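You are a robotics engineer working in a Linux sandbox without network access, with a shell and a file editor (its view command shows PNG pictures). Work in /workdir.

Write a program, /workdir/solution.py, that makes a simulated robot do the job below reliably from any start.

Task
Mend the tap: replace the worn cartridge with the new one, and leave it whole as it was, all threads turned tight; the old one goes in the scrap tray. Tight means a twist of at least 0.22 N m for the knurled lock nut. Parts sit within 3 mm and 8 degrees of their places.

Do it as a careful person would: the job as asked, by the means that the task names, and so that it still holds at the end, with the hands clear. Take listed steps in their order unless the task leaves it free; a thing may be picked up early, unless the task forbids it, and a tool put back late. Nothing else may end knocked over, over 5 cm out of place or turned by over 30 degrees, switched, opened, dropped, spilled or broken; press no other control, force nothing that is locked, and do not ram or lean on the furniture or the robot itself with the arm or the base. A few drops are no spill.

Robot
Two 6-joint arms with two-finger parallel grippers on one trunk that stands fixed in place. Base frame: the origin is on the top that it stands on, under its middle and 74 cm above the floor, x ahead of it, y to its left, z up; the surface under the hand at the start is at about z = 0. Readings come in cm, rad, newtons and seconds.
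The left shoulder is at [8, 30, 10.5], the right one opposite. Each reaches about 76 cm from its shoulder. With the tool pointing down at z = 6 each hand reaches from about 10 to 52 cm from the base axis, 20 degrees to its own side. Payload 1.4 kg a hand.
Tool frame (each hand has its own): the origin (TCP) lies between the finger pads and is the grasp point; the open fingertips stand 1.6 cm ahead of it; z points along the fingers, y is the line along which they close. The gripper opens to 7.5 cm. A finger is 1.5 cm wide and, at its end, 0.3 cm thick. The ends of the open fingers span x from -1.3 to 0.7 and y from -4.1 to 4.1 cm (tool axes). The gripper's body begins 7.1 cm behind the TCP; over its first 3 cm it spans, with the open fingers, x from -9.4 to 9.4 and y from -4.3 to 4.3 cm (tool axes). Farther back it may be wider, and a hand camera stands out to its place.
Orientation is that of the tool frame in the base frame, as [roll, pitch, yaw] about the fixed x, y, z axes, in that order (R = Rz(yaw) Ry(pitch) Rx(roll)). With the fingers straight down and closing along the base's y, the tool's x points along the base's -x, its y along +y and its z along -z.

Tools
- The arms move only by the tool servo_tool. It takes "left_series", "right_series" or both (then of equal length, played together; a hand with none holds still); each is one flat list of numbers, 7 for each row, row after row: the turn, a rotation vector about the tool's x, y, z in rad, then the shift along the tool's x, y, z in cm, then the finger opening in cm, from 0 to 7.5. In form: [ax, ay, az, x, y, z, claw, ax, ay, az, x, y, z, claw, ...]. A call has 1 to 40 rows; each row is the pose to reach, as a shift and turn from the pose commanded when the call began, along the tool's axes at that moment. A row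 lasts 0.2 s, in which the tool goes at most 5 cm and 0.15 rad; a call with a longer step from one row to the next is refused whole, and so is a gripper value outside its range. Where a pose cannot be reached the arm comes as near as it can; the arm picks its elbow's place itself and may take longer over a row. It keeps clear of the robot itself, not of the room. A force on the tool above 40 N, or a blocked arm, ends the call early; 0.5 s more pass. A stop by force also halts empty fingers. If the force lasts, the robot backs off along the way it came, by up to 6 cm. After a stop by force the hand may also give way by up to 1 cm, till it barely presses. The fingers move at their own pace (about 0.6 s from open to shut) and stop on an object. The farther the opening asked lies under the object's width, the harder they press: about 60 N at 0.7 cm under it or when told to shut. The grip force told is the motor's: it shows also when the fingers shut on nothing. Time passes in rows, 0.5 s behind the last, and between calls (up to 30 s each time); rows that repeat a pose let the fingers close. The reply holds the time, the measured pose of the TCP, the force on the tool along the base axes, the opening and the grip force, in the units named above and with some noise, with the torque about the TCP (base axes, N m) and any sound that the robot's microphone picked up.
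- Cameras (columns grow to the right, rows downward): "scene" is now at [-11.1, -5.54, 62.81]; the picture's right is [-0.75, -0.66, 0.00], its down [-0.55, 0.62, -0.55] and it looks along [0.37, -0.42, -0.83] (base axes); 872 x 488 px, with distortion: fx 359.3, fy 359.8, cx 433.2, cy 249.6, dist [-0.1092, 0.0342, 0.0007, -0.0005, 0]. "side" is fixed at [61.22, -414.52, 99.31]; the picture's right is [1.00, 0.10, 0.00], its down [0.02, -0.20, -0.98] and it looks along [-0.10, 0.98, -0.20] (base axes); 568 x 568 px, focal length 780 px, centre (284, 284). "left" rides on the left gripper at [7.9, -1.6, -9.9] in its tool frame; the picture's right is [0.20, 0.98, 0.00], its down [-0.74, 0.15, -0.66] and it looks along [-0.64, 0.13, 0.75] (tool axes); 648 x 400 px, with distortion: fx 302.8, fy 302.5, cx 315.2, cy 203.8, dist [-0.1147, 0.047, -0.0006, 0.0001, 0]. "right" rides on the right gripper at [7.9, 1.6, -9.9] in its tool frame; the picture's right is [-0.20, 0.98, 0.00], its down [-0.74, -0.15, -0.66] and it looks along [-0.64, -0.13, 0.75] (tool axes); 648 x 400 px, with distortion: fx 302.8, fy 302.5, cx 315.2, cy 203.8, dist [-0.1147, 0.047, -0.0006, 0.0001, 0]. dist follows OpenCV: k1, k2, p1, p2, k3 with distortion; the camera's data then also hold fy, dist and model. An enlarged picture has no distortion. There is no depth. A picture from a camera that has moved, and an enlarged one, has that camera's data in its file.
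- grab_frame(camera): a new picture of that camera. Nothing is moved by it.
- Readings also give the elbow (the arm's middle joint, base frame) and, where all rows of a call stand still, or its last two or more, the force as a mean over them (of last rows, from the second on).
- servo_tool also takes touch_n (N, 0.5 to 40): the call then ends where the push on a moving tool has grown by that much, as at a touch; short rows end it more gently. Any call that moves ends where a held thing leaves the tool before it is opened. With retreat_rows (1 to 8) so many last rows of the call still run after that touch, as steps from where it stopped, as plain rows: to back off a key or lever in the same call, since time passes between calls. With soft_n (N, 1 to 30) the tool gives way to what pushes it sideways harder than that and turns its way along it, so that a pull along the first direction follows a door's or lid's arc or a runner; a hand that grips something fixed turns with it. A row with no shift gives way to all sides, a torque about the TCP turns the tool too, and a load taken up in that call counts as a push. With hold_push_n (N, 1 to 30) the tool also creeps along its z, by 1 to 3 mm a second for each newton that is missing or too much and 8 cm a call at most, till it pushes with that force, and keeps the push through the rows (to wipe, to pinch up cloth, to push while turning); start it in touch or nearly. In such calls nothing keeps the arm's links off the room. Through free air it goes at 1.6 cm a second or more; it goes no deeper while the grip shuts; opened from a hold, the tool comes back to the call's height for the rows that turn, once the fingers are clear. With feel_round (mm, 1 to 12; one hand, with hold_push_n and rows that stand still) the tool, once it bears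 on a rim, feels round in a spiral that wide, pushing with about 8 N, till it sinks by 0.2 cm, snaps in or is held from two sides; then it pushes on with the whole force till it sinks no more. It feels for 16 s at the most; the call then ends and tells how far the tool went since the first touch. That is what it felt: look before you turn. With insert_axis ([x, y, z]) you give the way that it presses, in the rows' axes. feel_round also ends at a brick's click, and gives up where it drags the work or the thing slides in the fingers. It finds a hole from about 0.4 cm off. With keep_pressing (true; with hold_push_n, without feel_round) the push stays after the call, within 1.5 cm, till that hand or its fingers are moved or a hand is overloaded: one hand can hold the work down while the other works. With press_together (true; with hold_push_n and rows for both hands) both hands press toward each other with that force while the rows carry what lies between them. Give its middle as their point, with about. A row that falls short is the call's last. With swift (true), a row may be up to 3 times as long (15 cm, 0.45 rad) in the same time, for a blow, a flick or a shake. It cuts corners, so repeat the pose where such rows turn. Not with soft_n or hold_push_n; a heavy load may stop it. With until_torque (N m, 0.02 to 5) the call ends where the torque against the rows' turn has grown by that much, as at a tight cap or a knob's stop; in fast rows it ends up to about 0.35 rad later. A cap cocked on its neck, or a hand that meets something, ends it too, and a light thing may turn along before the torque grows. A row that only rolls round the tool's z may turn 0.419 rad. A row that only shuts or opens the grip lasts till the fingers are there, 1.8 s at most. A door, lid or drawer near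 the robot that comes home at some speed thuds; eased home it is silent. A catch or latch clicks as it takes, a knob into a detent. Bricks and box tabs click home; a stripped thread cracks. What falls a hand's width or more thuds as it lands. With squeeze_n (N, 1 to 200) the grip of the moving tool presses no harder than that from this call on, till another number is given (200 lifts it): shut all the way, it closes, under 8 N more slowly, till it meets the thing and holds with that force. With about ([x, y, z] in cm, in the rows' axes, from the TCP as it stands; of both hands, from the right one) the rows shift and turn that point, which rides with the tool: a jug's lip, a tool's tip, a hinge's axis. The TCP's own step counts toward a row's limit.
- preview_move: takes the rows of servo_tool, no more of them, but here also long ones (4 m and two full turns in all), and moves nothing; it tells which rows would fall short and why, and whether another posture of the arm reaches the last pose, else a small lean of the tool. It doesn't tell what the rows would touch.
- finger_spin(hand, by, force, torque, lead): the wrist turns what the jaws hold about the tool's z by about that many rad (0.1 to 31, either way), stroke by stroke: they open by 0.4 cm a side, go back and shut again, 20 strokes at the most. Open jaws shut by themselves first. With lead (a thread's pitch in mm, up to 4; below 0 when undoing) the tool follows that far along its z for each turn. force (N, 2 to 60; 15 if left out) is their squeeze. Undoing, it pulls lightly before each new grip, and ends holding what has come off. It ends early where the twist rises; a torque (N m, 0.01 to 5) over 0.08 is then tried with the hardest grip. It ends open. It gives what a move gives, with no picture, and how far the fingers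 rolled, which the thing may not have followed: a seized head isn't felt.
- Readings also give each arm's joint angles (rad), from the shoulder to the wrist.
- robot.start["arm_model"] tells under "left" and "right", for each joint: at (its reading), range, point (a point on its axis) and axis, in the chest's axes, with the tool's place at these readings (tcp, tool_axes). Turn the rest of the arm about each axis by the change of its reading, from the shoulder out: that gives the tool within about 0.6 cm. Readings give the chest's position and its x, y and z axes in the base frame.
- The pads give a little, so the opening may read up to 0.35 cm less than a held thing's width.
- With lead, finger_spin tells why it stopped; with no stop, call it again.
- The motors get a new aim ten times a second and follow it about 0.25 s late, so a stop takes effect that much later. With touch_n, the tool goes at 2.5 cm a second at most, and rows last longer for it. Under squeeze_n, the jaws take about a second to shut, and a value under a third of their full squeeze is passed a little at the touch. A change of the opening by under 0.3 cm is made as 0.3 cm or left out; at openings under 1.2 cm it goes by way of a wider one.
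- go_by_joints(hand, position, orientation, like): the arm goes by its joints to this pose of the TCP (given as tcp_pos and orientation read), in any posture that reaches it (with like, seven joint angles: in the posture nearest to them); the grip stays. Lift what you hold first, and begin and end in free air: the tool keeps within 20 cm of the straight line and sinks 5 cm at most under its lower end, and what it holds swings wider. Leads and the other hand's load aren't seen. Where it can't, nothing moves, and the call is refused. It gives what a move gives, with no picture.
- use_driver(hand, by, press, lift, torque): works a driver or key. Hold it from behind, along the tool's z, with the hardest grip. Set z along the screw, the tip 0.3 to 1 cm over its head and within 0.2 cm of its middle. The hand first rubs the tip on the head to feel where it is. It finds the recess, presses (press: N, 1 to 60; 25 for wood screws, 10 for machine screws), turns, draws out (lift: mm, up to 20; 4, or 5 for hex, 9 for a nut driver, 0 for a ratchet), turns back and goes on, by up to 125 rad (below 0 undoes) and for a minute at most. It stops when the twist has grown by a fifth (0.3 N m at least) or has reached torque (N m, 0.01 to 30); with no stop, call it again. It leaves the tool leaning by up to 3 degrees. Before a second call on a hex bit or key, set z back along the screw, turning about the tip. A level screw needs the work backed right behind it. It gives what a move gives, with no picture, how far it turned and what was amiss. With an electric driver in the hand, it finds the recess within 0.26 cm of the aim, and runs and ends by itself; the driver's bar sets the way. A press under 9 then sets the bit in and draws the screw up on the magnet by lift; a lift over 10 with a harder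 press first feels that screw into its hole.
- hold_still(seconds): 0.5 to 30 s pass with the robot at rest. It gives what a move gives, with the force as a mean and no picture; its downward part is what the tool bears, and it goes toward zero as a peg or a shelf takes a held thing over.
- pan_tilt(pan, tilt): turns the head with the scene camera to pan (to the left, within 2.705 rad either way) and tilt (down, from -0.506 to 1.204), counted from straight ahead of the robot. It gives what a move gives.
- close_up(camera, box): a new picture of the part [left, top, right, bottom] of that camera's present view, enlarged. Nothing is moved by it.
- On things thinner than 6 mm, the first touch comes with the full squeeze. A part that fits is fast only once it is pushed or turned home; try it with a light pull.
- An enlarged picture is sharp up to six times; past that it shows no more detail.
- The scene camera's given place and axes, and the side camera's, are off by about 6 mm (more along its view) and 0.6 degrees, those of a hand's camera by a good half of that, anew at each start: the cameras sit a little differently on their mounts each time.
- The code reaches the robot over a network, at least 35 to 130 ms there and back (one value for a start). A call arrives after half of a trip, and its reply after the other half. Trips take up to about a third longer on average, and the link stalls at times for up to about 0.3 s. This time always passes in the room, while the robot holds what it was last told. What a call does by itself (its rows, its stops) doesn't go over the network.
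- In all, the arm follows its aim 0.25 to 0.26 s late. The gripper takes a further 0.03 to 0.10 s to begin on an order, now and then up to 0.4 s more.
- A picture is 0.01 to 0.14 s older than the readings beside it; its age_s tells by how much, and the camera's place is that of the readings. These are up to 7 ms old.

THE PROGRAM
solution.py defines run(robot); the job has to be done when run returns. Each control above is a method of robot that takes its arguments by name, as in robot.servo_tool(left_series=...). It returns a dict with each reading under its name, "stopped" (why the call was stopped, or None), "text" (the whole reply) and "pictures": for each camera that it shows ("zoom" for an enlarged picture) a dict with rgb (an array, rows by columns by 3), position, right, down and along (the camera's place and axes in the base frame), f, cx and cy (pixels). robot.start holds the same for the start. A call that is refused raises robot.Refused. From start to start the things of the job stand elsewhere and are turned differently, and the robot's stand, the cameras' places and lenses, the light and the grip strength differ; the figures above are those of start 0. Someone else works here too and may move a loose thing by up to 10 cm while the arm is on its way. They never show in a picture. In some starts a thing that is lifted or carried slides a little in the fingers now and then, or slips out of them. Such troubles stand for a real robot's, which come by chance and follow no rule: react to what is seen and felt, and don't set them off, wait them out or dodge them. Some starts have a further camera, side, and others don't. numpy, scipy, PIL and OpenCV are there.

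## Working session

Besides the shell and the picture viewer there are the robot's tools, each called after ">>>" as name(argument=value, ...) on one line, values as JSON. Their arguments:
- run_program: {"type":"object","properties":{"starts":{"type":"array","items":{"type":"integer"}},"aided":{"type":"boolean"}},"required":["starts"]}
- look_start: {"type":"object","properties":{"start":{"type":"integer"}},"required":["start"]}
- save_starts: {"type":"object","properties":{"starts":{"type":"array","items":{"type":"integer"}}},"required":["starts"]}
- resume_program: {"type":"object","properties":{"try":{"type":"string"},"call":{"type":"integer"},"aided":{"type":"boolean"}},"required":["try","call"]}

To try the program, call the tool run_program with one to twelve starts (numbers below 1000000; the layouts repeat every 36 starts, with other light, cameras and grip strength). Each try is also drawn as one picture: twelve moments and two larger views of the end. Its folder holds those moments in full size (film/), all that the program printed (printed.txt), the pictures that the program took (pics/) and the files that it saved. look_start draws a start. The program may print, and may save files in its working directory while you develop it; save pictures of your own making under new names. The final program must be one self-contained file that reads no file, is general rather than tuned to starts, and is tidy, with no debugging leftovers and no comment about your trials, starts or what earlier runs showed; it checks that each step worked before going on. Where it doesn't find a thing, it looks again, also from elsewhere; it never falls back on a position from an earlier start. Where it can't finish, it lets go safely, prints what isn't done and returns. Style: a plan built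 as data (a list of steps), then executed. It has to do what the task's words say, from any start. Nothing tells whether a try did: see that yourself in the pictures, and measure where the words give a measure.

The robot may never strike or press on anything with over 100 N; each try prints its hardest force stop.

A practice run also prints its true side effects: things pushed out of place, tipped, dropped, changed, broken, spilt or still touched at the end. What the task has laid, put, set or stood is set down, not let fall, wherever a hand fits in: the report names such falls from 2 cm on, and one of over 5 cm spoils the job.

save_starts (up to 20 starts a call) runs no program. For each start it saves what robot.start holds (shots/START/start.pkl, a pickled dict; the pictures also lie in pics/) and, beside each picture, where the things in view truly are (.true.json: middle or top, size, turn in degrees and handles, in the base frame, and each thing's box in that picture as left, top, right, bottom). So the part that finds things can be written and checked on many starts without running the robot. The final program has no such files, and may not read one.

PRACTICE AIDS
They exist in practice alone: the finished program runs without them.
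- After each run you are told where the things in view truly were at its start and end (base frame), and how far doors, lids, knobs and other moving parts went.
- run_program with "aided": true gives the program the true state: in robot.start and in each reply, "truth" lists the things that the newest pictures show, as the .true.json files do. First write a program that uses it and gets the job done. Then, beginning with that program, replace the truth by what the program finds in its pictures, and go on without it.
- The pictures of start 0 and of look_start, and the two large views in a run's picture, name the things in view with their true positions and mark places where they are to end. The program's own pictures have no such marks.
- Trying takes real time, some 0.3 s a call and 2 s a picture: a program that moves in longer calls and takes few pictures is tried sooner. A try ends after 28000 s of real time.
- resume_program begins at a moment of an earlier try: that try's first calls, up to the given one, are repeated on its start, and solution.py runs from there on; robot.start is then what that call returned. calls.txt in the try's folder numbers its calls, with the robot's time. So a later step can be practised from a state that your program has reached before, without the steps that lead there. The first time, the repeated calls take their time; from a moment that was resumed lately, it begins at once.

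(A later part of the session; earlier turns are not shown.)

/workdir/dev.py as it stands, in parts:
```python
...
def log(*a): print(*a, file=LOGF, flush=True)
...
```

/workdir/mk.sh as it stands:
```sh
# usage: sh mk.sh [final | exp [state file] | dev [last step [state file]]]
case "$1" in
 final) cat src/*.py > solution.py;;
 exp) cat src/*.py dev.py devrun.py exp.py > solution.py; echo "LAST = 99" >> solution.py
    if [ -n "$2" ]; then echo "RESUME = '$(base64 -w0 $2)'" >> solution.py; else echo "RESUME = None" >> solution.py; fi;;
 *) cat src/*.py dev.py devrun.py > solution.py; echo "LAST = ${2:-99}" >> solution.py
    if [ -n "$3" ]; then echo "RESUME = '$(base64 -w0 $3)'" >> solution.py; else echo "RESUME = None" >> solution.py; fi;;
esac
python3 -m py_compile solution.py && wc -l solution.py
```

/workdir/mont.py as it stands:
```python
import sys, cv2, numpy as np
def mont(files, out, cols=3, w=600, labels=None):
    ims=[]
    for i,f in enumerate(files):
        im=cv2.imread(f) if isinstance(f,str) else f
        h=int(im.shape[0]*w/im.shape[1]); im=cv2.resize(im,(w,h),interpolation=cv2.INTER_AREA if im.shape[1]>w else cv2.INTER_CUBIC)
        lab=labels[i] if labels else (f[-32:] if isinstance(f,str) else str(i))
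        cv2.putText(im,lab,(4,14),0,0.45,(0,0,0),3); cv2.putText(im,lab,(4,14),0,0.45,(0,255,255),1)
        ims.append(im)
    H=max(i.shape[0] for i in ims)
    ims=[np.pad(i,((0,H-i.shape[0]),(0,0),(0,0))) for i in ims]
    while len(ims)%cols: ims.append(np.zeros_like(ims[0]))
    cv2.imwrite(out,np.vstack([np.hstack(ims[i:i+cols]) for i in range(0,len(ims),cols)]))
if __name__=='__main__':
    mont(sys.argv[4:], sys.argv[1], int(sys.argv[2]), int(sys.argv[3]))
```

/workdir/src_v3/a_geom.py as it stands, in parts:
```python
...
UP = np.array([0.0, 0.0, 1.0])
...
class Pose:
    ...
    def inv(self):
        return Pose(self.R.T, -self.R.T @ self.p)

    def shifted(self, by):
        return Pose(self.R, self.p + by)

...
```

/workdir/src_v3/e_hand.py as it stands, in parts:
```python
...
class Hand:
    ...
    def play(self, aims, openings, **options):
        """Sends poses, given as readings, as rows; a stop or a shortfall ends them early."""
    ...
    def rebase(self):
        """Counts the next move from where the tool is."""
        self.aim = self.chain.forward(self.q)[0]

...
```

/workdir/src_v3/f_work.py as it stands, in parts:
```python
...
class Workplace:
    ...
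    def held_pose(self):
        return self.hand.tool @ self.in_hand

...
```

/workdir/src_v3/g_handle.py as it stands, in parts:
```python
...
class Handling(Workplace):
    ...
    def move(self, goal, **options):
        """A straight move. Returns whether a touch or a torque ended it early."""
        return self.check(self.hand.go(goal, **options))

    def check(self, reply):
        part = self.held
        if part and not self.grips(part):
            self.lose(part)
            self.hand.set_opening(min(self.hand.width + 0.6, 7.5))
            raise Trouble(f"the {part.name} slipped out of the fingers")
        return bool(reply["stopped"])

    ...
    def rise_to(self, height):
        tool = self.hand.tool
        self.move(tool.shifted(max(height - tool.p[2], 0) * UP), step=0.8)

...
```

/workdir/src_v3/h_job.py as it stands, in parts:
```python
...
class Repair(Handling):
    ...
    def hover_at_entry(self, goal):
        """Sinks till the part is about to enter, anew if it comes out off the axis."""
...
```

```bash
cd /workdir && cat src/h_job.py; cat dev.py devrun.py; cat lg.sh d1.py
```

```text
# ---------------------------------------------------------------- the repair

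TIGHT = 0.6                 # N m as read; the wrist's own friction makes up about 0.15 of it


class Repair(Handling):
    """The steps of the job."""

    def survey(self):
        """Finds the tap, the tray and the new cartridge, calibrates the nearer hand and maps the bench."""
        for first in self.scene_views():
            self.tap = find_tap(first)
            if self.tap:
                break
        else:
            raise Trouble("the tap isn't to be seen")
        self.lost[NEW] = self.tap.p
        self.take_stock([first])
        self.fitter = min(self.hands, key=lambda hand: hand.polar(self.tap.p)[1])
        self.use(self.fitter)
        self.take_stock([first, self.scene()])

    def take_stock(self, shots):
        """Looks for tray and cartridge in the scene camera's pictures, the last of which is its present view."""
        self.tray, shot = find_tray(shots), shots[-1]
        for place in blue_things(shot)[:4]:
            if NEW in self.lost:
                zoom = close_up(self.robot, "scene", shot, surroundings(NEW, upright(0, place), 3))
                fit = fit_part(zoom, NEW, upright(0, place), np.eye(3), STANDING, [], reach=1.6)
                if fit.support > 0.45 and right_colour(zoom, NEW, fit.pose, []):
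                    self.lay(NEW, upright(fit.pose.yaw, zoom.at_height(zoom.project(fit.pose.p), 0)[0]))
        self.note(shot)

    # Getting parts from wherever they are

    def take(self, part, hand=None):
        """Gets the part into the fingers, those of this hand if it can be."""
        for _ in range(5):
            self.search(part)
            if part in self.fitted:
                self.take_off(part)
            elif part in self.loose:
                self.pick_up(part, hand or self.hand)
            if self.held is part:
                return
        raise Trouble(f"the {part.name} can't be picked up")

    def put_aside(self, part, taker=None):
        """Stands the part on a free spot within the taker's reach; one that lies is turned up in stages."""
        taker = taker or self.fitter
        for _ in range(8):
            self.search(part)
            if self.stands_free(part, taker):
                return
            self.take(part)
            self.set_aside(taker)
        raise Trouble(f"the {part.name} doesn't stand up")

    def fetch(self, part, hand):
        """Gets the part into this hand, held straight."""
        for _ in range(4):
            self.take(part, hand)
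            if self.hand is hand and self.held_straight():
                return
            self.put_aside(part, hand)
        raise Trouble(f"the {part.name} doesn't sit straight in the fingers")

    def discard(self, part):
        """Stands the part in the scrap tray."""
        for _ in range(4):
            self.tray = self.tray or next(filter(None, (find_tray([shot]) for shot in self.scene_views())), None)
            if self.tray is None:
                raise Trouble("the scrap tray isn't to be seen")
            try:
                self.fetch(part, self.hand_for(self.tray.p, self.hand))
            except Trouble:
                if self.in_tray(part):
                    return
                raise
            spot, aim = self.spot_in_tray(), self.tray
            self.tray = find_tray([self.carry_over(spot)])
            if self.tray and np.linalg.norm(self.tray.p - aim.p) < 1.8:
                self.lay_down(spot.shifted(self.tray.p - aim.p))
                self.search(part)
                if self.in_tray(part):
                    return
        raise Trouble(f"the {part.name} doesn't get into the scrap tray")

    # Taking parts off the tap

    def take_off(self, part):
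        """Grips the part on the tap and lifts it clear; the nut is unscrewed first."""
        self.over_tap(part.opening)
        grasp = self.grasp_at(part, self.on_axis(self.fitted[part]), self.view_yaw())
        if not (self.sink(grasp, (self.hand.tool.p[2] - grasp.p[2] - 1, 1.0, 0.4, 0.0)) and (part is NUT or self.shut_on(part))):
            self.rise_to(STEM_TOP + 2.5)
            return self.lose(part)
        if part is NUT:
            grasp = self.unscrew()
        lift = part.clear + 1.0 - self.fitted[part]
        self.hold(part)
        if self.move(grasp.shifted(0.9 * UP), step=0.15, hold=0) or self.move(grasp.shifted(lift * UP), step=0.5, touch_n=20):
            self.leave_on_tap()
            raise Trouble(f"the {part.name} doesn't come off")

    def stroke_ends(self):
        """The lowest and the highest yaw that the wrist can hold at the nut."""
        yaws = [yaw for yaw in self.hand.polar(self.tap.p)[0] + np.arange(-2.3, 2.3, 0.05)
                if self.hand.reaches(self.grasp_at(NUT, self.on_axis(NUT.seat), yaw))]
        return min(yaws) + 0.1, max(yaws) - 0.1

    def wrist_yaw(self):
        bearing = self.hand.polar(self.tap.p)[0]
        return bearing + wrap(self.hand.tool.yaw - bearing)

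    def roll(self, end, rise=0.0, **options):
        """Turns the tool about the nut's axis to the yaw end, rising by rise cm on the way."""
        start = self.wrist_yaw()
        poses = [self.grasp_at(NUT, self.on_axis(self.fitted[NUT] + rise * t), start + t * (end - start))
                 for t in np.linspace(0, 1, int(abs(end - start) / 0.25) + 2)]
        return self.check(self.hand.follow(poses, **{"turn": 0.14, "hold": 0, **options}))

    def regrip_nut(self, yaw, squeeze):
        self.hand.set_opening(NUT.opening)
        self.roll(yaw, turn=0.25, swift=True)
        if not self.shut_on(NUT, squeeze):
            self.lose(NUT)
            raise Trouble("the fingers missed the lock nut")

    def unscrew(self):
        """Turns the nut, stroke by stroke, till a light pull lifts it. Returns the grasp."""
        low, high = self.stroke_ends()
        free = NUT.seat + THREAD_LENGTH
        for _ in range(12):
            self.regrip_nut(low, SQUEEZE)
            rise = min((high - low) / (2 * np.pi) * THREAD_PITCH, max(free + 0.03 - self.fitted[NUT], 0))
            self.roll(high, rise)
            self.fitted[NUT] += rise
            grasp, before = self.grasp_at(NUT, self.on_axis(self.fitted[NUT]), high), self.hand.tool.p[2]
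            if self.fitted[NUT] > free - 0.05:
                self.move(grasp.shifted(0.7 * UP), step=0.15, touch_n=12)
                risen = self.hand.tool.p[2] - before
                if risen > 0.35:
                    self.fitted[NUT] += risen
                    return grasp.shifted(risen * UP)
        self.hand.set_opening(NUT.opening)
        raise Trouble("the lock nut doesn't come loose")

    # Fitting parts

    def line_up(self):
        """Measures tap and part afresh. Returns the tool's pose at the entry, or None if the part is askew."""
        if self.measure_held(self.sight()) and self.held_straight():
            return self.tool_for(self.on_axis(self.held.entry), self.view_yaw())

    def lower_on(self, part, rest):
        """Brings the part over the tap and lowers it till it bears, with its foot at about the height rest."""
        above = part.clear - part.entry
        for _ in range(5):
            self.fetch(part, self.fitter)
            goal = self.tool_for(self.on_axis(part.entry), self.view_yaw())
            self.travel(goal.shifted((above + 2.0) * UP))
            self.sink(goal, (above + 1.3,))
            goal = self.line_up()
            if goal and above:
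                goal = self.sink(goal, (above + 0.7, above + 0.2, 1.2)) and self.line_up()
            if goal and self.hover_at_entry(goal):
                self.move(goal.shifted((rest - part.entry - 0.4) * UP), step=0.15, touch_n=9, hold=0)
                if self.held_pose().p[2] < rest + 0.25:
                    return
            self.rise_to(part.clear + part.grip + 1.5)
            if goal is None:
                self.put_aside(part)
        raise Trouble(f"the {part.name} doesn't go on")

    def hover_at_entry(self, goal):
        """Sinks till the part is about to enter, anew if it comes out off the axis."""
        for again in range(4):
            if again:
                self.move(goal.shifted(1.3 * UP), step=0.5, hold=0)
                self.move(goal.shifted(0.8 * UP), step=0.4, hold=0)
            if not self.sink(goal, (0.8, 0.5, 0.25)[bool(again):]):
                return False
            if np.linalg.norm((self.held_pose().p - self.tap.p)[:2]) < 0.08:
                break
        return True

    def leave_on_tap(self):
        part, height = self.held, self.held_pose().p[2]
        self.forget(part)
        self.fitted[part] = max(height, part.seat)
        self.hand.set_opening(part.opening)

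    def confirm(self, part):
        """Rises and checks that the part sits in its place."""
        self.rise_to(max(self.fitted[part] + part.height, STEM_TOP) + 2.5)
        seen = self.on_tap(part)
        if (seen is None or np.linalg.norm(seen.p) > (0.12 if part is NUT else 0.22) or seen.tilt > 0.08
                or (part is LEVER and abs(seen.yaw) > 0.1)):
            raise Trouble(f"the {part.name} doesn't sit right")
        self.fitted[part] = part.seat

    def put_on(self, part):
        self.lower_on(part, part.seat)
        self.leave_on_tap()
        self.confirm(part)

    def snap_on(self, part):
        """Sets the part on the tap and presses it home, harder if it isn't heard to snap."""
        self.fitter.heard = ""
        self.lower_on(part, part.seat + 0.25)
        for push in (20, 26, 32):
            self.hand.rebase()
            self.move(self.hand.tool.shifted(-1.0 * UP), step=0.1, touch_n=push)
            if "snap" in self.hand.heard:
                break
        self.leave_on_tap()
        self.confirm(part)

    def screw_on(self, part):
        """Sets the nut on its thread, runs it down with a light grip and tightens it."""
        self.lower_on(part, part.seat + THREAD_LENGTH)
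        self.leave_on_tap()
        self.fitted[part] = part.seat + THREAD_LENGTH
        low, high = self.stroke_ends()
        for _ in range(12):
            self.regrip_nut(high, 15)
            drop = min((high - low) / (2 * np.pi) * THREAD_PITCH, self.fitted[part] - part.seat)
            stopped = self.roll(low, -drop - 0.15, until_torque=0.25)
            self.fitted[part] -= drop * min((high - self.wrist_yaw()) / (high - low), 1)
            if stopped and self.tighten():
                return self.confirm(part)
        self.hand.set_opening(part.opening)
        raise Trouble("the lock nut doesn't get tight")

    def tighten(self):
        """Twists the nut by small steps till the wrist, standing still, reads the torque for tight."""
        self.regrip_nut(self.hand.polar(self.tap.p)[0], 60)
        start, readings = self.hand.aim, [0.0]
        for step in range(1, 19):
            self.hand.play([start @ upright(0.03 * step)] * 4, [0.0] * 4)
            readings.append(self.hand.twist)
            if min(readings[-2:]) > TIGHT - 0.1 and readings[-1] > TIGHT:
                break
        self.hand.play([self.hand.aim @ upright(-0.06)] * 2, [0.0] * 2)
        self.hand.set_opening(NUT.opening)
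        return readings[-1] > TIGHT

    def give_up(self):
        """Lays down what is held, on a free spot or else where the hand is, and takes the hand away."""
            if self.held:
                self.set_aside(self.hand)
            if self.held:
                self.move(self.hand.tool.shifted(-self.hand.tool.p[2] * UP), step=0.3, touch_n=8)
                self.lose(self.held)
                self.hand.set_opening(7.5)
            self.withdraw()


# ---------------------------------------------------------------- the plan

ATTEMPTS = 6

PLAN = [
    ("find the tap", Repair.survey),
    ("pull off the lever", Repair.take, LEVER),
    ("put the lever aside", Repair.put_aside, LEVER),
    ("pull off the dome", Repair.take, DOME),
    ("put the dome aside", Repair.put_aside, DOME),
    ("lift off the red ring", Repair.take, RING),
    ("put the red ring aside", Repair.put_aside, RING),
    ("unscrew the lock nut", Repair.take, NUT),
    ("put the lock nut aside", Repair.put_aside, NUT),
    ("draw out the worn cartridge", Repair.take, WORN),
    ("put the worn cartridge in the scrap tray", Repair.discard, WORN),
    ("put in the new cartridge", Repair.put_on, NEW),
    ("screw the lock nut tight", Repair.screw_on, NUT),
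    ("put on the red ring", Repair.put_on, RING),
    ("press on the dome", Repair.snap_on, DOME),
    ("press on the lever", Repair.snap_on, LEVER),
    ("take the hand away", Repair.withdraw),
]


def carry_out(repair, what, action, *arguments):
    """Tries a step till it works. Returns whether it did."""
    for _ in range(ATTEMPTS):
        try:
            action(repair, *arguments)
            return True
        except Exception as trouble:
            print(f"{what}: {trouble}")
    return False


def run(robot):
    repair = Repair(robot)
    for done, step in enumerate(PLAN):
        if not carry_out(repair, *step):
            repair.give_up()
            print("Not done: " + "; ".join(what for what, *_ in PLAN[done:]) + ".")
            return
    print("The tap is mended.")


# ================================================================ DEV ONLY
import pickle, time
np.set_printoptions(precision=2, suppress=True, linewidth=220)
LOGF = open("log.txt", "w")
def log(*a): print(*a, file=LOGF, flush=True)
class Spy:
    def __init__(s, robot): s.r = robot; s.start = robot.start; s.Refused = robot.Refused; s.n = 0; s.last = robot.start; s.truth = robot.start.get("truth", []); s.t = 0; s.places = {}
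    def __getattr__(s, name):
        def call(**kw):
            r = getattr(s.r, name)(**kw); s.n += 1
            if "truth" in r:
                s.truth = r["truth"]
                for t in s.truth:
                    if "centre" in t:
                        old = s.places.get(t["name"]); s.places[t["name"]] = t["centre"]; held = JOB[0] and JOB[0].held
                        if old is not None and np.linalg.norm(np.subtract(old, t["centre"])) > 0.5 and not (held and held.name.split()[-1] in t["name"]):
                            log(f"   MOVED#{s.n}", t["name"], old, "->", t["centre"], t["yaw"], t.get("tilt"))
            if "right_tcp_pos" in r: s.last = r; s.t = r["time"]
            if name == "servo_tool":
                h = "left" if "left_series" in kw else "right"; H = HANDS.get(h)
                ex = {k: v for k, v in r.items() if not k.startswith(("left_", "right_", "chest", "head ", "time", "text", "pictures", "stopped", "truth")) and "joints allow" not in k and "stops so far" not in k}
                if H: keep = H.heard; H.take_readings(r); H.heard = keep
                T = REF[0].inv() @ H.tool
                log(f"{s.n} t{r['time']:.0f} n{len(kw[h+'_series'])//7}", T.p, f"yaw{T.yaw:.2f}", "tilt", np.degrees(T.R[:2, 2]).round(1), "F", np.round(r[h + "_wrist_force"], 1), "Tz", r[h + "_ft_torque"][2], "w", r[h + "_gripper_width"], r[h + "_finger_force"],
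                    {k: v for k, v in kw.items() if "series" not in k} or "", (r["stopped"] or "").replace("stopped in ", "").replace("(right hand)", "").replace("the force on the tool changed by as much as was asked", "TOUCH")[:170], str(ex)[:200] if ex else "")
            return r
        return call
HANDS = {}; REF = [Pose()]
def tru(robot, name):
    return next((t for t in robot.truth if name in t["name"] and "centre" in t), None)
import traceback, io, base64
def overlay(shot, part, pose, screens, name, text=""):
    im = np.clip(255 * (shot.image[:, :, ::-1] / 255) ** .8, 0, 255).astype(np.uint8)
    for u in shot.project(pose @ seen_outline(shot, part.solid, pose, screens)[0]): cv2.circle(im, (int(u[0] * 16), int(u[1] * 16)), 18, (0, 255, 0), -1, cv2.LINE_AA, 4)
    cv2.putText(im, text, (5, 25), 0, 0.8, (0, 255, 255), 2); cv2.imwrite(name, im)
def where(pose):
    w = REF[0].inv() @ pose
    return f"{w.p} yaw {np.degrees(w.yaw):.1f} tilt {np.degrees(w.tilt):.1f}"
_fit_part = fit_part
def fit_part(shot, part, guess, axes, spreads, screens, reach=0.6):
    t = time.process_time(); fit = _fit_part(shot, part, guess, axes, spreads, screens, reach); n = SPY[0].n
    H = JOB[0].hand or JOB[0].hands[1]
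    d = guess.twist_to(fit.pose); loc = H.tool.inv() @ fit.pose
    log(f"   fit#{n} {part.name} sup {fit.support:.2f} tap", where(fit.pose), "| tool", loc.p, np.degrees(loc.R[:2, 2]).round(1), f"moved {np.linalg.norm(d[3:]):.2f} cpu {time.process_time() - t:.1f}")
    if fit.support >= BEST.get(n, 0): BEST[n] = fit.support; overlay(shot, part, fit.pose, screens, f"fit_{n:03d}.jpg", f"{n} {fit.support:.2f}")
    pickle.dump((n, {k: v for k, v in vars(shot).items() if k not in ("image", "pose")}, (shot.pose.R, shot.pose.p), part.name, (guess.R, guess.p), axes, spreads, (H.tool.R, H.tool.p), H.width, (REF[0].R, REF[0].p), len(screens), reach), open(f"fit_{n:03d}.pkl", "wb"))
    return fit
BEST = {}
_sight = Hand.sight_tap
def sight_tap(self, tap, reach=1.0):
    REF[0] = tap; before = self.tool; s = _sight(self, tap, reach); d = before.twist_to(self.tool)
    log(f"   see#{SPY[0].n}", s is not None, np.degrees(d[:3]), d[3:], *(("dq", np.degrees(self.offsets), self.foot, self.mount.p) if len(self.views) < 4 else ()))
    return s
Hand.sight_tap = sight_tap
def spy_on(cls, name, after):
    inner = getattr(cls, name)
    def outer(self, *a, **k):
        t = time.process_time(); r = inner(self, *a, **k); after(self, r, time.process_time() - t, *a); return r
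    setattr(cls, name, outer)
def true_of(part):
    t = tru(SPY[0], part.name.replace("red ring", "ring").replace("lock nut", "nut"))
    return f"TRUE {t['centre']} yaw {t['yaw']} tilt {t.get('tilt')}" if t else "TRUE ?"
def _sightings(self, r, dt, part, view, around, reach):
    log(f"   sightings#{SPY[0].n} {part.name} around {around} reach {reach} cpu {dt:.1f}", true_of(part))
    for k, s in enumerate(r):
        log("      ", " | ".join(f"{f.support:.2f} {f.pose @ part.middle} tilt {np.degrees(f.pose.tilt):.0f}" for f in s.fits))
        overlay(s.shot, part, s.fits[0].pose, s.screens, f"seek_{SPY[0].n:03d}_{k}.jpg", f"{SPY[0].n} {s.fits[0].support:.2f}")
spy_on(Handling, "sightings", _sightings)
spy_on(Handling, "bear_out", lambda self, r, dt, part, s: log("   bear_out", r, *((self.loose[part] @ part.middle, where(self.loose[part])) if r else ()), true_of(part)))
def lean_of(pose): return np.degrees(rotvec(pointing_down(pose.yaw).R.T @ pose.R))[:2].round(0)
def _grasp(self, r, dt, part):
    g = self.loose[part].inv() @ r
    log(f"   grasp {part.name} at {r.p} swivel {wrap(r.yaw - self.hand.polar(r.p)[0]):.2f} lean {lean_of(r)} grip angle {np.degrees(np.arccos(np.clip(-g.R[2, 2], -1, 1))):.0f} cpu {dt:.1f}")
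spy_on(Workplace, "best_grasp", _grasp)
def draw_map(self, name, extra=()):
    b = self.bench; im = np.zeros(b.bare.shape + (3,), np.uint8); im[b.shaded] = (90, 60, 0); im[b.bare] = (200, 170, 140); im[b.strange] = (0, 0, 220); im[b.strange & b.bare] = (0, 200, 255)
    for block in self.blocks() + self.robot_blocks(): im[gaps(GROUND, block)[0] < 0.2] = (0, 120, 0)
    for p in extra: im[cell_of(p)] = (255, 0, 255)
    cv2.imwrite(name, cv2.resize(im[::-1, ::-1], None, fx=2, fy=2, interpolation=cv2.INTER_NEAREST))
def _spot(self, r, dt, *a):
    t = r @ self.letting_go()[0]
    log(f"   spot {self.held.name} at {r.p} r {self.hand.polar(r.p)[1]:.0f} swivel {wrap(r.yaw - self.hand.polar(r.p)[0]):.2f} lean {lean_of(t)} part tilt {np.degrees((t @ self.in_hand).tilt):.0f} room {self.room_at([r])[0]:.1f} cpu {dt:.1f}")
    draw_map(self, f"map_{SPY[0].n:03d}.png", [t @ hand_points(self.held.opening), t @ self.in_hand @ self.held.filling])
spy_on(Workplace, "best_spot", _spot)
spy_on(Handling, "lay_down", lambda self, r, dt, spot: log("   laid", {p.name: (true_of(p)) for p in LAID[-1:]}))
LAID = []
spy_on(Workplace, "lay", lambda self, r, dt, part, pose: LAID.append(part))
SPY = [None]; JOB = [None]
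NAMED = {k: v for k, v in globals().items() if (isinstance(v, type) and v.__module__ == __name__) or isinstance(v, Part)}
NAMED.update(Fit=Fit, Block=Block, Sighting=Sighting)
class Saver(pickle.Pickler):
    def persistent_id(s, o): return "robot" if isinstance(o, Spy) else next((k for k, v in NAMED.items() if v is o), None)
class Loader(pickle.Unpickler):
    def persistent_load(s, k): return SPY[0] if k == "robot" else NAMED[k]
def do_step(job, i, what, action, *args):
    robot = SPY[0]
    for attempt in range(ATTEMPTS):
        log("==", i, what, attempt, f"call {robot.n} real {time.time() - T0:.0f}")
        try: action(job, *args); break
        except Trouble as e: log("!! TROUBLE", e); print("trouble:", what, e)
        except Exception: log("!! ERROR", traceback.format_exc()); print(traceback.format_exc()[-500:])
    else: print("GAVE UP", what); log("!! GAVE UP"); return False
    if args: log("   TRUTH", args[0].name, true_of(args[0]))
    return True
T0 = time.time()
def run(robot):
    robot = SPY[0] = Spy(robot); first = 0
    if RESUME:
        first, robot.n, job = Loader(io.BytesIO(base64.b64decode(RESUME))).load(); REF[0] = job.tap
        for h in job.hands:
            if "right_tcp_pos" in robot.start: h.take_readings(robot.start)
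        if "time" in robot.start: robot.t = robot.start["time"]
    else: job = Repair(robot)
    JOB[0] = job; HANDS.update({h.side: h for h in job.hands})
    try:
        if 'experiment' in globals(): return experiment(job)
        for i, step in list(enumerate(PLAN))[first:]:
            Saver(open(f"state_{i:02d}_{robot.n}.pkl", "wb")).dump((i, robot.n, job))
            if not do_step(job, i, *step): return job.give_up()
            if i >= LAST: return
    except Exception:
        log(traceback.format_exc()); print(traceback.format_exc()[-700:])
# lg.sh RUN_start FROMCALL TOCALL : compact log
awk -v a=$2 -v b=$3 '{ if ($1 ~ /^[0-9]+$/) n=$1; if (n>=a && n<=b) print }' runs/$1/log.txt | sed -e 's/; the commanded.*//' -e "s/{'touch_n': \([0-9]*\)}/t\1/" -e 's/ cpu [0-9.]*//' -e 's/  */ /g' | cut -c1-${4:-170}
exec(open('off2.py').read())
def picfile(f,n):
    d=os.path.dirname(f); calls=[l.split() for l in open(d+'/calls.txt')]
    k=[int(c[0]) for c in calls if c[3] in('grab_frame','close_up')].index(n)
    return [p for p in sorted(glob.glob(d+'/pics/*.png')) if '/000_' not in p][k]
def loaddrop(f):
    n,attrs,pose,name,tool,width,tap,truth=L(f)
    s=Shot.__new__(Shot); vars(s).update(attrs); s.pose=Pose(*pose)
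    s.image=cv2.imread(picfile(f,n))[:,:,::-1].astype(np.float32)*s.gain
    part=next(p for p in (WORN,NEW,NUT,RING,DOME,LEVER) if p.name==name)
    t=next((t for t in truth if name.replace('red ring','ring') in t['name'] and 'centre' in t),None)
    return s,part,Pose(*tool),width,Pose(*tap),t,truth
def bgr(s): return np.clip(s.image[:,:,::-1],0,255).astype(np.uint8)
def grid(ims,cols,w=324):
    h=int(w*ims[0].shape[0]/ims[0].shape[1]); ims=[cv2.resize(i,(w,h),interpolation=cv2.INTER_AREA) for i in ims]
    ims+= [np.zeros_like(ims[0])]*(-len(ims)%cols)
    return np.vstack([np.hstack(ims[i:i+cols]) for i in range(0,len(ims),cols)])
```

```bash
cd /workdir && for s in 0 2 6 7 8 9 13 14 15 17 18 19; do echo -n "$s: "; grep '^==' runs/023_start$s/log.txt | awk '{printf "%s:%s ", $2, $(NF-2)}'; echo; done; cat off2.py
```

```text
0: 0:0 1:12 2:21 3:32 4:41 5:52 6:61 7:72 8:110 9:122 10:131 11:141 12:168 13:267 14:303 15:336 16:408 
2: 0:0 1:12 2:21 3:32 4:41 5:52 6:61 7:72 8:110 9:122 10:131 11:141 12:168 13:243 14:275 15:312 16:348 
6: 0:0 1:12 2:21 3:32 4:41 5:52 6:61 7:72 8:110 9:121 10:130 11:141 12:168 13:246 14:278 15:315 16:347 
7: 0:0 1:12 2:21 3:32 4:41 5:52 6:61 7:72 8:110 9:122 10:131 11:141 12:168 13:236 14:268 15:301 16:329 
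8: 0:0 1:12 2:21 3:32 4:41 5:52 6:61 7:72 8:110 9:122 10:131 11:141 12:172 13:242 14:274 15:307 15:335 16:362 
9: 0:0 1:12 2:21 3:32 4:41 5:52 6:61 7:72 8:110 9:121 10:130 11:140 12:167 13:238 14:270 15:307 16:335 
13: 0:0 1:13 2:22 3:33 4:42 5:53 6:62 7:73 8:111 9:122 10:131 11:141 12:168 13:244 14:276 15:309 16:350 
14: 0:0 1:12 2:21 3:32 4:41 5:52 6:61 7:72 8:110 9:121 10:130 11:140 12:167 13:240 14:276 15:317 16:381 
15: 0:0 1:12 2:21 3:32 4:41 5:52 6:61 7:72 8:110 9:121 10:130 11:140 12:197 13:273 14:305 15:338 15:409 16:441 
17: 0:0 1:12 2:21 3:32 4:41 5:52 6:61 7:72 8:110 9:121 10:130 11:140 12:171 13:245 14:277 15:310 16:342 
18: 0:0 1:12 2:21 3:32 4:41 5:52 6:61 7:72 8:113 9:124 10:133 11:178 12:205 13:286 14:318 15:351 16:406 
19: 0:0 1:12 2:21 3:32 4:41 5:52 6:61 7:72 8:110 9:121 10:130 11:140 12:171 13:252 14:284 15:355 16:429 
import sys, pickle, glob, json, os
import numpy as np, cv2
np.set_printoptions(precision=3,suppress=True,linewidth=200)
for _f in sorted(glob.glob('/workdir/src/*.py')): exec(compile(open(_f).read(),_f,'exec'))
from mont import mont
def L(p): return pickle.load(open(p,'rb'))
def loadpic(path):
    j=json.load(open(path.replace('.png','.json'))); p={k:(np.array(v) if isinstance(v,list) else v) for k,v in j.items()}
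    p['rgb']=cv2.imread(path)[:,:,::-1].copy(); return p
def draw(shot,pts=(),k=1,col=(0,255,0),im=None):
    if im is None: im=cv2.resize(np.clip(shot.image[:,:,::-1],0,255).astype(np.uint8),None,fx=k,fy=k,interpolation=cv2.INTER_CUBIC)
    for u in pts:
        if np.all(np.abs(u)<5000): cv2.circle(im,(int(((u[0]+.5)*k-.5)*16),int(((u[1]+.5)*k-.5)*16)),14,col,-1,cv2.LINE_AA,4)
    return im
COL=[(200,0,0),(0,140,0),(0,0,220),(0,160,220),(180,0,180),(160,160,0),(0,0,0),(120,120,255)]
def plot(series,title='',ylim=None,w=480,h=300,line=False):
    im=np.full((h,w,3),255,np.uint8); X=np.concatenate([s[0] for s in series]);Y=np.concatenate([s[1] for s in series])
    x0,x1=X.min(),X.max()+1e-9; y0,y1=ylim or (Y.min(),Y.max()+1e-9)
    f=lambda x,y:(int(40+(x-x0)/(x1-x0)*(w-50)),int(h-20-(y-y0)/(y1-y0)*(h-40)))
    for y in np.linspace(y0,y1,5): cv2.line(im,f(x0,y),f(x1,y),(210,210,210)); cv2.putText(im,f'{y:.3g}',(0,f(x0,y)[1]+4),0,.4,(0,0,0))
    for x in np.linspace(x0,x1,5): cv2.line(im,f(x,y0),f(x,y1),(210,210,210)); cv2.putText(im,f'{x:.3g}',(f(x,y0)[0]-14,h-4),0,.4,(0,0,0))
    for i,s in enumerate(series):
        c=COL[(s[2] if len(s)>2 else i)%8]; P=[f(x,np.clip(y,y0,y1)) for x,y in zip(s[0],s[1])]
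        for p in P: cv2.circle(im,p,2,c,-1)
        if line: cv2.polylines(im,[np.array(P)],False,c)
    cv2.putText(im,title,(w//2,14),0,.5,(0,0,0)); return im
def picfile(f,n):
    d=os.path.dirname(f); calls=[l.split() for l in open(d+'/calls.txt')]
    k=[int(c[0]) for c in calls if c[3] in('grab_frame','close_up')].index(n)
    return [p for p in sorted(glob.glob(d+'/pics/*.png')) if '/000_' not in p][k]
def loadfit(f):
    n,attrs,pose,name,guess,axes,spreads,tool,width,tap,ns,reach=L(f)
    s=Shot.__new__(Shot); vars(s).update(attrs); s.pose=Pose(*pose)
    if isinstance(n,int): s.image=cv2.imread(picfile(f,n))[:,:,::-1].astype(np.float32)*s.gain
    else: s.image=n.astype(np.float32)
    part=next(p for p in (WORN,NEW,NUT,RING,DOME,LEVER) if p.name==name)
    return s,part,Pose(*guess),axes,spreads,[(Pose(*tool),fingers_solid(width))],Pose(*tap),reach
```

```bash
cd /workdir && sh lg.sh 023_start14 317 381 150
```

```text
318 t507 n12 [12.11 0.24 7.1 ] yaw1.17 tilt [-0.2 0.1] F [-1.6 -0.2 1.4] Tz -0.09 w 6.2 0.1 
 fit#320 lever sup 0.80 tap [12.14 0.39 -0.16] yaw 67.7 tilt 0.3 | tool [-0.14 0. 7.26] [0.1 0.5] moved 0.17
 grasp lever at [ 35.7 -18.4 2.04] swivel 0.84 lean [-0. -0.] grip angle 0
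321 t508 n1 [12.19 0.32 7.05] yaw1.17 tilt [-0.3 0.1] F [-5.4 -2.2 -0.2] Tz -0.04 w 6.2 0.1 
322 t510 n6 [12.09 0.39 5.64] yaw1.18 tilt [-0.3 0.1] F [ 1.4 -0.1 2.4] Tz -0.02 w 6.2 0.1 t11 
323 t512 n8 [12.22 0.43 3.16] yaw1.18 tilt [-0.3 0.1] F [1.3 0.8 2. ] Tz -0.03 w 6.2 0.1 t11 
 fit#325 lever sup 0.88 tap [12.07 0.48 -0.1 ] yaw 68.2 tilt 0.8 | tool [0.01 0.15 3.26] [0.8 0.5] moved 0.13
326 t514 n2 [12.02 0.46 2.67] yaw1.18 tilt [-0.4 0. ] F [-1. 0.1 2.4] Tz 0.01 w 6.2 0.0 t8 
327 t515 n2 [12.02 0.43 2.07] yaw1.18 tilt [-0.3 0.1] F [ 0.2 -1. 2.7] Tz -0.01 w 6.2 0.0 t8 
328 t516 n2 [12.04 0.47 2.02] yaw1.18 tilt [-0.3 0.1] F [-1.1 -0.8 1.6] Tz 0.03 w 4.12 39.8 {'squeeze_n': 45} 
329 t518 n4 [12.14 0.54 2.99] yaw1.18 tilt [-0.2 0.2] F [ 0.6 -0.8 -4.3] Tz 0.04 w 4.12 40.3 
 fit#331 lever sup 0.74 tap [12.18 0.59 0.75] yaw 68.0 tilt 0.4 | tool [-0.06 -0.03 2.24] [-0.4 0.5] moved 0.13
332 t522 n14 [ 0.29 0.03 15.29] yaw-0.00 tilt [0.8 1.1] F [3.3 2.2 1.5] Tz 0.01 w 4.12 40.0 
333 t523 n3 [-0.25 -0.05 14.65] yaw-0.01 tilt [0. 0.9] F [4.5 0.7 1.9] Tz 0.02 w 4.12 39.9 t11 
 see#334 True [ 0. 0.05 -0.26] [-0. -0.07 -0.02]
 fit#335 lever sup 0.77 tap [-0.18 -0.11 12.44] yaw -0.2 tilt 0.9 | tool [-0.07 -0.01 2.18] [0.7 0.3] moved 0.06
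336 t524 n2 [-0.14 0. 14.17] yaw-0.01 tilt [-1. 0.5] F [-2.9 -2.3 -4.1] Tz -0.03 w 4.12 39.8 t11 
337 t525 n1 [ 0.04 0.11 13.93] yaw-0.01 tilt [-0.9 0.5] F [-0.5 -0.1 1.2] Tz 0.04 w 4.12 39.7 t11 
338 t526 n1 [-0.06 0.01 13.61] yaw-0.01 tilt [-1.1 0.4] F [3.2 1.5 1.5] Tz 0.01 w 4.12 40.2 t11 
339 t528 n17 [ 0.05 -0.03 13.04] yaw-0.01 tilt [-0.6 0.5] F [-4.5 -1.5 -4.6] Tz -0.01 w 4.12 40.1 t9 row 7 : TOUCH
340 t530 n5 [ 0.06 0.02 14.87] yaw-0.01 tilt [-0.4 0.5] F [-2.4 -1. -3.6] Tz 0.04 w 4.12 40.0 
341 t531 n2 [-0.09 0.08 15.39] yaw-0.00 tilt [-0.5 0.5] F [ 0.6 -0.7 -3.1] Tz 0.05 w 4.12 40.2 
342 t532 n3 [-0.25 -0.02 14.96] yaw-0.01 tilt [-0.9 0.2] F [1.1 0.6 1.9] Tz -0.02 w 4.12 40.0 t11 
 see#343 True [ 0.08 -0.06 0.13] [0.05 0.02 0.03]
 fit#344 lever sup 0.79 tap [-0.09 -0. 12.81] yaw 0.4 tilt 1.3 | tool [-0.15 -0.02 2.18] [2.1 0.3] moved 0.08
345 t533 n3 [-0.11 -0.09 14.22] yaw-0.01 tilt [-2. 0.1] F [-0.5 0.5 0.9] Tz 0.02 w 4.12 40.2 t11 
346 t534 n1 [ 0.03 -0.02 13.96] yaw-0.01 tilt [-2. 0.1] F [-0.9 1. 0.7] Tz 0.02 w 4.12 40.0 t11 
347 t535 n1 [-0.05 0.02 13.66] yaw-0.01 tilt [-2.2 0.1] F [1.6 0.1 1.5] Tz 0.03 w 4.12 39.5 t11 
348 t537 n17 [-0.06 -0.05 13.3 ] yaw-0.01 tilt [-2. 0.3] F [-4.3 -0.7 0.8] Tz -0.06 w 4.12 40.1 t9 row 6 : TOUCH
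349 t538 n5 [ 0.22 0.05 14.79] yaw-0.02 tilt [-1.6 0.5] F [-3.8 -1.1 -3.2] Tz -0.04 w 4.12 39.9 
350 t539 n2 [ 0.3 0.09 15.33] yaw-0.01 tilt [-1.5 0.5] F [-3.4 -1.8 -4.4] Tz -0.05 w 4.12 40.1 
351 t541 n3 [-0.25 -0.09 14.71] yaw-0.01 tilt [-2.7 0.1] F [4.2 1.7 0.3] Tz 0.01 w 4.12 40.5 t11 
 see#352 True [-0.05 -0.1 -0.13] [ 0.01 -0.01 -0.01]
 fit#353 lever sup 0.82 tap [-0.24 -0.1 12.56] yaw -0.3 tilt 0.9 | tool [-0.1 -0.01 2.14] [1.7 0.2] moved 0.06
354 t542 n2 [-0.2 0.04 14.24] yaw-0.01 tilt [-2.2 0.1] F [3.7 0.8 1.5] Tz 0.03 w 4.12 39.9 t11 
355 t543 n1 [-0.16 0.03 13.81] yaw-0.01 tilt [-2.2 0.2] F [1.9 0.8 0.9] Tz 0.02 w 4.12 39.8 t11 
356 t544 n1 [-0. 0.03 13.66] yaw-0.01 tilt [-1.9 0.3] F [ 0.5 -0.1 0.5] Tz -0.02 w 4.12 39.7 t11 
357 t546 n17 [ 0.11 -0.01 13.1 ] yaw-0.02 tilt [-1.8 0.2] F [-4.2 -2.3 -4. ] Tz -0.03 w 4.12 39.4 t9 row 7 : TOUCH
358 t547 n5 [ 0.25 0.18 14.89] yaw-0.01 tilt [-1.3 0.4] F [-2.7 -2. -3.4] Tz 0.01 w 4.12 40.0 
359 t548 n2 [ 0.08 0.17 15.19] yaw-0.01 tilt [-1.6 0.2] F [ 0.7 -1.4 -4.5] Tz 0.0 w 4.12 39.4 
360 t549 n3 [-0.09 -0.01 14.82] yaw-0.01 tilt [-2.1 0.1] F [3.6 2.4 0.4] Tz -0.05 w 4.12 39.7 t11 
 see#361 True [-0.02 0.09 0.22] [-0.06 0.07 0. ]
 fit#362 lever sup 0.85 tap [-0.13 0.06 12.68] yaw 0.2 tilt 0.5 | tool [-0.09 -0.01 2.14] [1.7 0.2] moved 0.01
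363 t551 n3 [-0.12 -0.07 14.25] yaw-0.01 tilt [-2.1 0.1] F [3.4 2.9 0.7] Tz 0.0 w 4.12 39.3 t11 
364 t552 n1 [-0.03 -0.01 13.99] yaw-0.01 tilt [-1.9 0.2] F [0.7 0.4 0.5] Tz -0.05 w 4.12 40.0 t11 
365 t553 n1 [-0.06 -0.05 13.59] yaw-0.01 tilt [-2. 0.1] F [2. 1.8 0.8] Tz -0.01 w 4.12 39.7 t11 
366 t554 n17 [-0.1 0.01 13.28] yaw-0.00 tilt [-2. 0.] F [-3.1 -1.4 0.3] Tz -0.01 w 4.12 39.9 t9 row 6 : TOUCH
367 t556 n5 [ 0.14 0.12 14.82] yaw-0.01 tilt [-1.4 0.3] F [-3.2 -1.2 -3.4] Tz 0.0 w 4.12 39.4 
368 t557 n2 [ 0.18 0.08 15.16] yaw-0.01 tilt [-1.1 0.5] F [ 1.9 0.4 -0.8] Tz 0.0 w 4.12 39.9 
369 t558 n3 [-0.18 -0.04 14.74] yaw-0.00 tilt [-1.7 0.3] F [3.1 1.6 2. ] Tz 0.04 w 4.12 40.3 t11 
 see#370 True [ 0.04 0.09 -0.16] [ 0.03 -0.05 -0.03]
 fit#371 lever sup 0.84 tap [-0.11 -0.08 12.57] yaw 0.1 tilt 0.2 | tool [-0.11 -0.01 2.14] [1.8 0.1] moved 0.01
372 t560 n2 [-0.06 -0.08 14.17] yaw-0.01 tilt [-1.8 0.3] F [2.7 1.6 0.8] Tz 0.01 w 4.12 39.7 t11 
373 t560 n1 [-0.06 -0.03 13.88] yaw-0.01 tilt [-1.8 0.3] F [ 1.9 0.9 -0.9] Tz 0.0 w 4.12 40.0 t11 
374 t561 n1 [-0.06 0. 13.67] yaw-0.01 tilt [-1.7 0.2] F [2.7 0.8 0.5] Tz 0.06 w 4.12 39.6 t11 
375 t566 n17 [ 0.06 -0.02 11.5 ] yaw-0.01 tilt [-1.3 0.2] F [-2. -0.6 2.3] Tz 0.03 w 4.12 39.7 t9 row 17 : TOUCH
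376 t568 n12 [ 0.03 -0.05 11.38] yaw-0.01 tilt [-1.2 0.2] F [-2.7 -0.8 2. ] Tz -0.03 w 4.12 39.8 t20 row 10 : TOUCH
377 t570 n2 [ 0.01 0.04 11.3 ] yaw-0.00 tilt [-1.4 0.2] F [-2.4 -1.3 -1.2] Tz 0.03 w 6.22 0.1 
378 t572 n8 [ 0.25 0.14 15.54] yaw-0.01 tilt [-1.6 0.3] F [-3.4 -1.7 -3.4] Tz -0.04 w 6.22 0.0 
379 t573 n2 [-0.13 0.18 15.59] yaw0.04 tilt [-1.2 0.3] F [4.2 1.4 2.4] Tz -0.04 w 7.5 0.0 
 see#380 True [ 0.12 0. -0.16] [-0.01 -0.02 0.02]
 fit#381 lever sup 0.78 tap [ 0.03 -0.03 9.24] yaw -0.2 tilt 0.1 | tool [-0.3 -0.25 6.36] [1.3 0.6] moved 0.08
 TRUTH lever TRUE [19.9, -20.0, 11.3] yaw -90.0 tilt 0
== 16 take the hand away 0 call 381 real 1170
```

```bash
cd /workdir && sh lg.sh 023_start18 351 406 150 | grep -v see#
```

```text
352 t556 n11 [13.59 -4.14 7.69] yaw-1.10 tilt [-0. -0.3] F [-1.1 0.2 2.9] Tz 0.09 w 6.19 0.1 
 fit#354 lever sup 0.75 tap [13.74 -3.97 0.02] yaw -57.3 tilt 0.4 | tool [0.12 0.23 7.68] [-0.6 -0.2] moved 0.12
 grasp lever at [26.64 7.05 2.22] swivel -0.29 lean [-0. -0.] grip angle 0
355 t558 n1 [13.6 -4.12 7.61] yaw-1.10 tilt [-0. -0.3] F [-0.2 -0.7 2.4] Tz 0.05 w 6.19 0.0 
356 t560 n6 [13.74 -3.95 5.93] yaw-1.10 tilt [-0. -0.2] F [-0.9 0. 1.3] Tz 0.07 w 6.19 0.1 t11 
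357 t562 n8 [13.88 -4.03 3.24] yaw-1.10 tilt [ 0. -0.2] F [-0.8 0.4 2.3] Tz 0.05 w 6.19 0.1 t11 
 fit#359 lever sup 0.77 tap [13.73 -4.06 -0.01] yaw -57.4 tilt 0.8 | tool [ 0.05 -0.14 3.25] [-1. -0.3] moved 0.10
360 t564 n3 [13.81 -4.1 2.6 ] yaw-1.10 tilt [ 0. -0.3] F [-0.7 -0.4 2.3] Tz 0.07 w 6.19 0.0 t8 
361 t564 n1 [13.71 -3.96 2.21] yaw-1.10 tilt [-0. -0.2] F [-0.4 -0.4 1.4] Tz 0.06 w 6.19 0.0 t8 
362 t566 n2 [13.77 -3.98 2.12] yaw-1.10 tilt [ 0. -0.2] F [-4.7 4.3 0.8] Tz 0.03 w 4.14 41.7 {'squeeze_n': 45} 
363 t567 n4 [13.94 -4.06 3.17] yaw-1.10 tilt [ 0.2 -0.4] F [ 0.3 -1.5 -4. ] Tz 0.01 w 4.14 41.5 
 fit#365 lever sup 0.73 tap [14.08 -4.33 0.9 ] yaw -56.3 tilt 1.2 | tool [-0.29 0. 2.28] [0.6 0.6] moved 0.29
366 t571 n13 [-0.01 0.02 15.08] yaw-0.13 tilt [-0. 0.3] F [ 3. -2.9 0.7] Tz -0.04 w 4.14 41.5 
367 t572 n2 [-0.34 0.22 14.82] yaw-0.12 tilt [-0.4 0.7] F [ 3.3 -1.2 0. ] Tz -0.02 w 4.14 41.5 t11 
 fit#369 lever sup 0.72 tap [-0.18 0.24 12.65] yaw -0.1 tilt 1.1 | tool [-0.16 0.02 2.12] [-0.1 -0.2] moved 0.21
370 t574 n3 [-0.25 0.04 14.16] yaw-0.12 tilt [0.1 0.1] F [ 1.9 -3. 1.3] Tz 0.04 w 4.14 41.7 t11 
371 t574 n1 [-0.16 -0.04 13.91] yaw-0.12 tilt [ 0.2 -0. ] F [ 0.6 -1.1 0.4] Tz 0.06 w 4.14 41.1 t11 
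372 t575 n1 [-0.17 0.05 13.51] yaw-0.12 tilt [0.1 0.2] F [ 1.1 -4.1 1.8] Tz 0.06 w 4.14 41.9 t11 
373 t577 n17 [-0.22 0.03 13.13] yaw-0.12 tilt [ 0.2 -0.2] F [-1. 2.2 0.7] Tz -0.01 w 4.14 41.4 t9 row 7 (left hand): TOUCH
374 t579 n5 [-0.09 -0.14 14.83] yaw-0.12 tilt [ 0.4 -0.4] F [-2.7 3. -3.9] Tz 0.0 w 4.14 41.1 
375 t580 n2 [-0.01 -0.23 15.26] yaw-0.12 tilt [ 0.4 -0.5] F [-2.4 2.6 -4.9] Tz 0.05 w 4.14 41.2 
376 t581 n3 [-0.19 0.1 14.66] yaw-0.12 tilt [-0. 0.1] F [ 2.4 -3.5 1.9] Tz 0.07 w 4.14 41.5 t11 
 fit#378 lever sup 0.70 tap [-0.16 0.08 12.57] yaw -0.0 tilt 0.8 | tool [-0.13 0.03 2.11] [-0.5 -0.4] moved 0.04
 fit#378 lever sup 0.69 tap [-0.23 0.07 12.55] yaw 0.1 tilt 2.2 | tool [-0.06 0.01 2.12] [-2.1 -0.1] moved 0.10
 fit#378 lever sup 0.72 tap [-0.04 0.05 12.57] yaw -0.8 tilt 2.0 | tool [-0.25 0.01 2.11] [ 2.1 -0.1] moved 0.10
379 t583 n2 [-0.04 0.2 14.11] yaw-0.11 tilt [-1.2 0.6] F [-2.3 0.2 -1.7] Tz 0.07 w 4.14 41.5 t11 
380 t584 n1 [-0.14 0.12 13.86] yaw-0.11 tilt [-1.7 0.4] F [ 0.5 -1.5 0.3] Tz 0.01 w 4.14 41.5 t11 
381 t584 n1 [-0.2 -0.01 13.57] yaw-0.11 tilt [-1.8 0.2] F [-0.1 0.4 1.4] Tz -0.04 w 4.14 41.7 t11 
382 t586 n17 [-0.12 -0.08 12.97] yaw-0.11 tilt [-1.6 0.2] F [-2.7 3.9 -4.3] Tz 0.03 w 4.14 42.1 t9 row 7 (left hand): TOUCH
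383 t588 n5 [-0.11 -0.16 14.85] yaw-0.11 tilt [-1.8 -0.2] F [-3.3 3. -4. ] Tz 0.01 w 4.14 41.7 
384 t589 n2 [-0.13 -0.05 15.28] yaw-0.11 tilt [-2. -0.1] F [-1.3 0.5 -4.3] Tz 0.0 w 4.14 41.4 
385 t590 n3 [-0.29 0.1 14.75] yaw-0.11 tilt [-2.4 0.1] F [ 1.5 -4. 1. ] Tz 0.03 w 4.14 41.9 t11 
 fit#387 lever sup 0.78 tap [-0.09 0.09 12.63] yaw -0.0 tilt 0.6 | tool [-0.21 0.01 2.08] [ 1.7 -0. ] moved 0.05
388 t592 n3 [-0.21 0.09 14.06] yaw-0.11 tilt [-2.4 0. ] F [ 1. -2.3 1.7] Tz -0.02 w 4.14 41.6 t11 
389 t593 n1 [-0.15 0.05 13.88] yaw-0.11 tilt [-2.3 -0.1] F [-1.5 -0.4 1.5] Tz -0.02 w 4.14 41.8 t11 
390 t594 n1 [-0.11 -0.03 13.55] yaw-0.11 tilt [-2.3 -0.1] F [-0.6 -1.5 0.3] Tz 0.01 w 4.14 41.6 t11 
391 t595 n17 [-0.26 -0.05 13.16] yaw-0.11 tilt [-2.3 -0.2] F [-1. 3.7 -0.3] Tz 0.0 w 4.14 41.8 t9 row 6 (left hand): TOUCH
392 t597 n5 [-0.07 -0.24 14.79] yaw-0.11 tilt [-2.1 -0.4] F [-1.9 2.4 -4.1] Tz 0.05 w 4.14 41.1 
393 t598 n2 [-0.15 -0.26 15.23] yaw-0.11 tilt [-2. -0.4] F [-2.7 3.2 -3.9] Tz -0.03 w 4.14 41.5 
394 t599 n3 [-0.24 0.04 14.64] yaw-0.11 tilt [-2.4 0.2] F [ 2.3 -3.3 1.4] Tz 0.04 w 4.14 41.1 t11 
 fit#396 lever sup 0.73 tap [-0.23 0.02 12.63] yaw -0.1 tilt 1.0 | tool [-0.16 0. 2.04] [1.5 0. ] moved 0.06
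397 t601 n3 [-0.21 0.07 14.03] yaw-0.11 tilt [-2.3 0.3] F [ 2.6 -3.6 0.6] Tz 0.04 w 4.14 41.8 t11 
398 t602 n1 [-0.1 0.03 13.78] yaw-0.10 tilt [-2.2 0.2] F [ 0.6 -2.1 0.8] Tz 0.03 w 4.14 41.5 t11 
399 t602 n1 [-0.07 -0.05 13.55] yaw-0.11 tilt [-2.2 0.1] F [ 0.4 -0.6 1.3] Tz -0.03 w 4.14 42.0 t11 
400 t606 n17 [-0.03 -0.05 11.38] yaw-0.10 tilt [-2. -0.1] F [ 1.9 -2.8 8.8] Tz -0.01 w 4.14 41.4 t9 
401 t610 n13 [-0.15 -0.1 11.2 ] yaw-0.11 tilt [-2. -0.8] F [0.3 0.5 7. ] Tz 0.03 w 4.14 42.2 t20 row 12 (left hand): TOUCH
402 t611 n2 [-0.06 -0.04 11.01] yaw-0.10 tilt [-2.2 -0.1] F [ 0.6 0.4 -0.5] Tz 0.03 w 6.23 0.1 
403 t613 n8 [ 0.04 -0.12 15.4 ] yaw-0.11 tilt [-2.2 0.2] F [ 0.1 2.2 -2.7] Tz -0.01 w 6.23 0.0 
404 t614 n2 [ 0.1 0.02 15.43] yaw-0.12 tilt [-0.3 0.4] F [ 2.7 -2. 1. ] Tz -0.05 w 7.49 0.1 
 fit#406 lever sup 0.88 tap [ 0.06 -0.01 9.25] yaw 0.2 tilt 0.2 | tool [ 0.01 -0.1 6.22] [0.7 0.4] moved 0.08
 TRUTH lever TRUE [9.9, 9.9, 11.3] yaw -89.0 tilt 0
== 16 take the hand away 0 call 406 real 1269
```

```bash
cd /workdir && python3 - <<'E'
import re
p='src/h_job.py'; s=open(p).read()
old=s[s.index("            if goal and self.hover_at_entry(goal):"):s.index("            self.rise_to(part.clear + part.grip + 1.5)")]
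new='''            if goal and self.hover_at_entry(goal):
                self.move(goal.shifted((rest - part.entry - 0.4) * UP), step=0.15, touch_n=9, hold=0)
                if self.held_pose().p[2] > rest + 0.25:
                    self.feel_round()
                if self.held_pose().p[2] < rest + 0.25:
                    return
'''
s=s.replace(old,new)
s=s.replace('''    def leave_on_tap(self):''','''    def feel_round(self):
        """Feels for the way in with the held part, which bears on a rim."""
        hand = self.hand
        self.check(hand.play([hand.aim] * 2, [hand.opening] * 2, hold_push_n=8, feel_round=3))
        hand.rebase()

    def leave_on_tap(self):''')
open(p,'w').write(s)
p='dev.py'; s=open(p).read()
s=s.replace('''                T = REF[0].inv() @ H.tool
''','''                T = REF[0].inv() @ H.tool
                if "feel_round" in kw: log("   FEEL", r["text"][:1500].replace("\\n", " | "))
''')
open(p,'w').write(s)
E
ls runs/023_start14/state_1[45]* runs/023_start15/state_1[15]* runs/023_start18/state_15* runs/023_start19/state_14*; sh mk.sh dev 15 runs/023_start14/state_15_317.pkl
```

```text
runs/023_start14/state_14_276.pkl
runs/023_start14/state_15_317.pkl
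runs/023_start15/state_11_140.pkl
runs/023_start15/state_15_338.pkl
runs/023_start18/state_15_351.pkl
runs/023_start19/state_14_284.pkl
2187 solution.py
```

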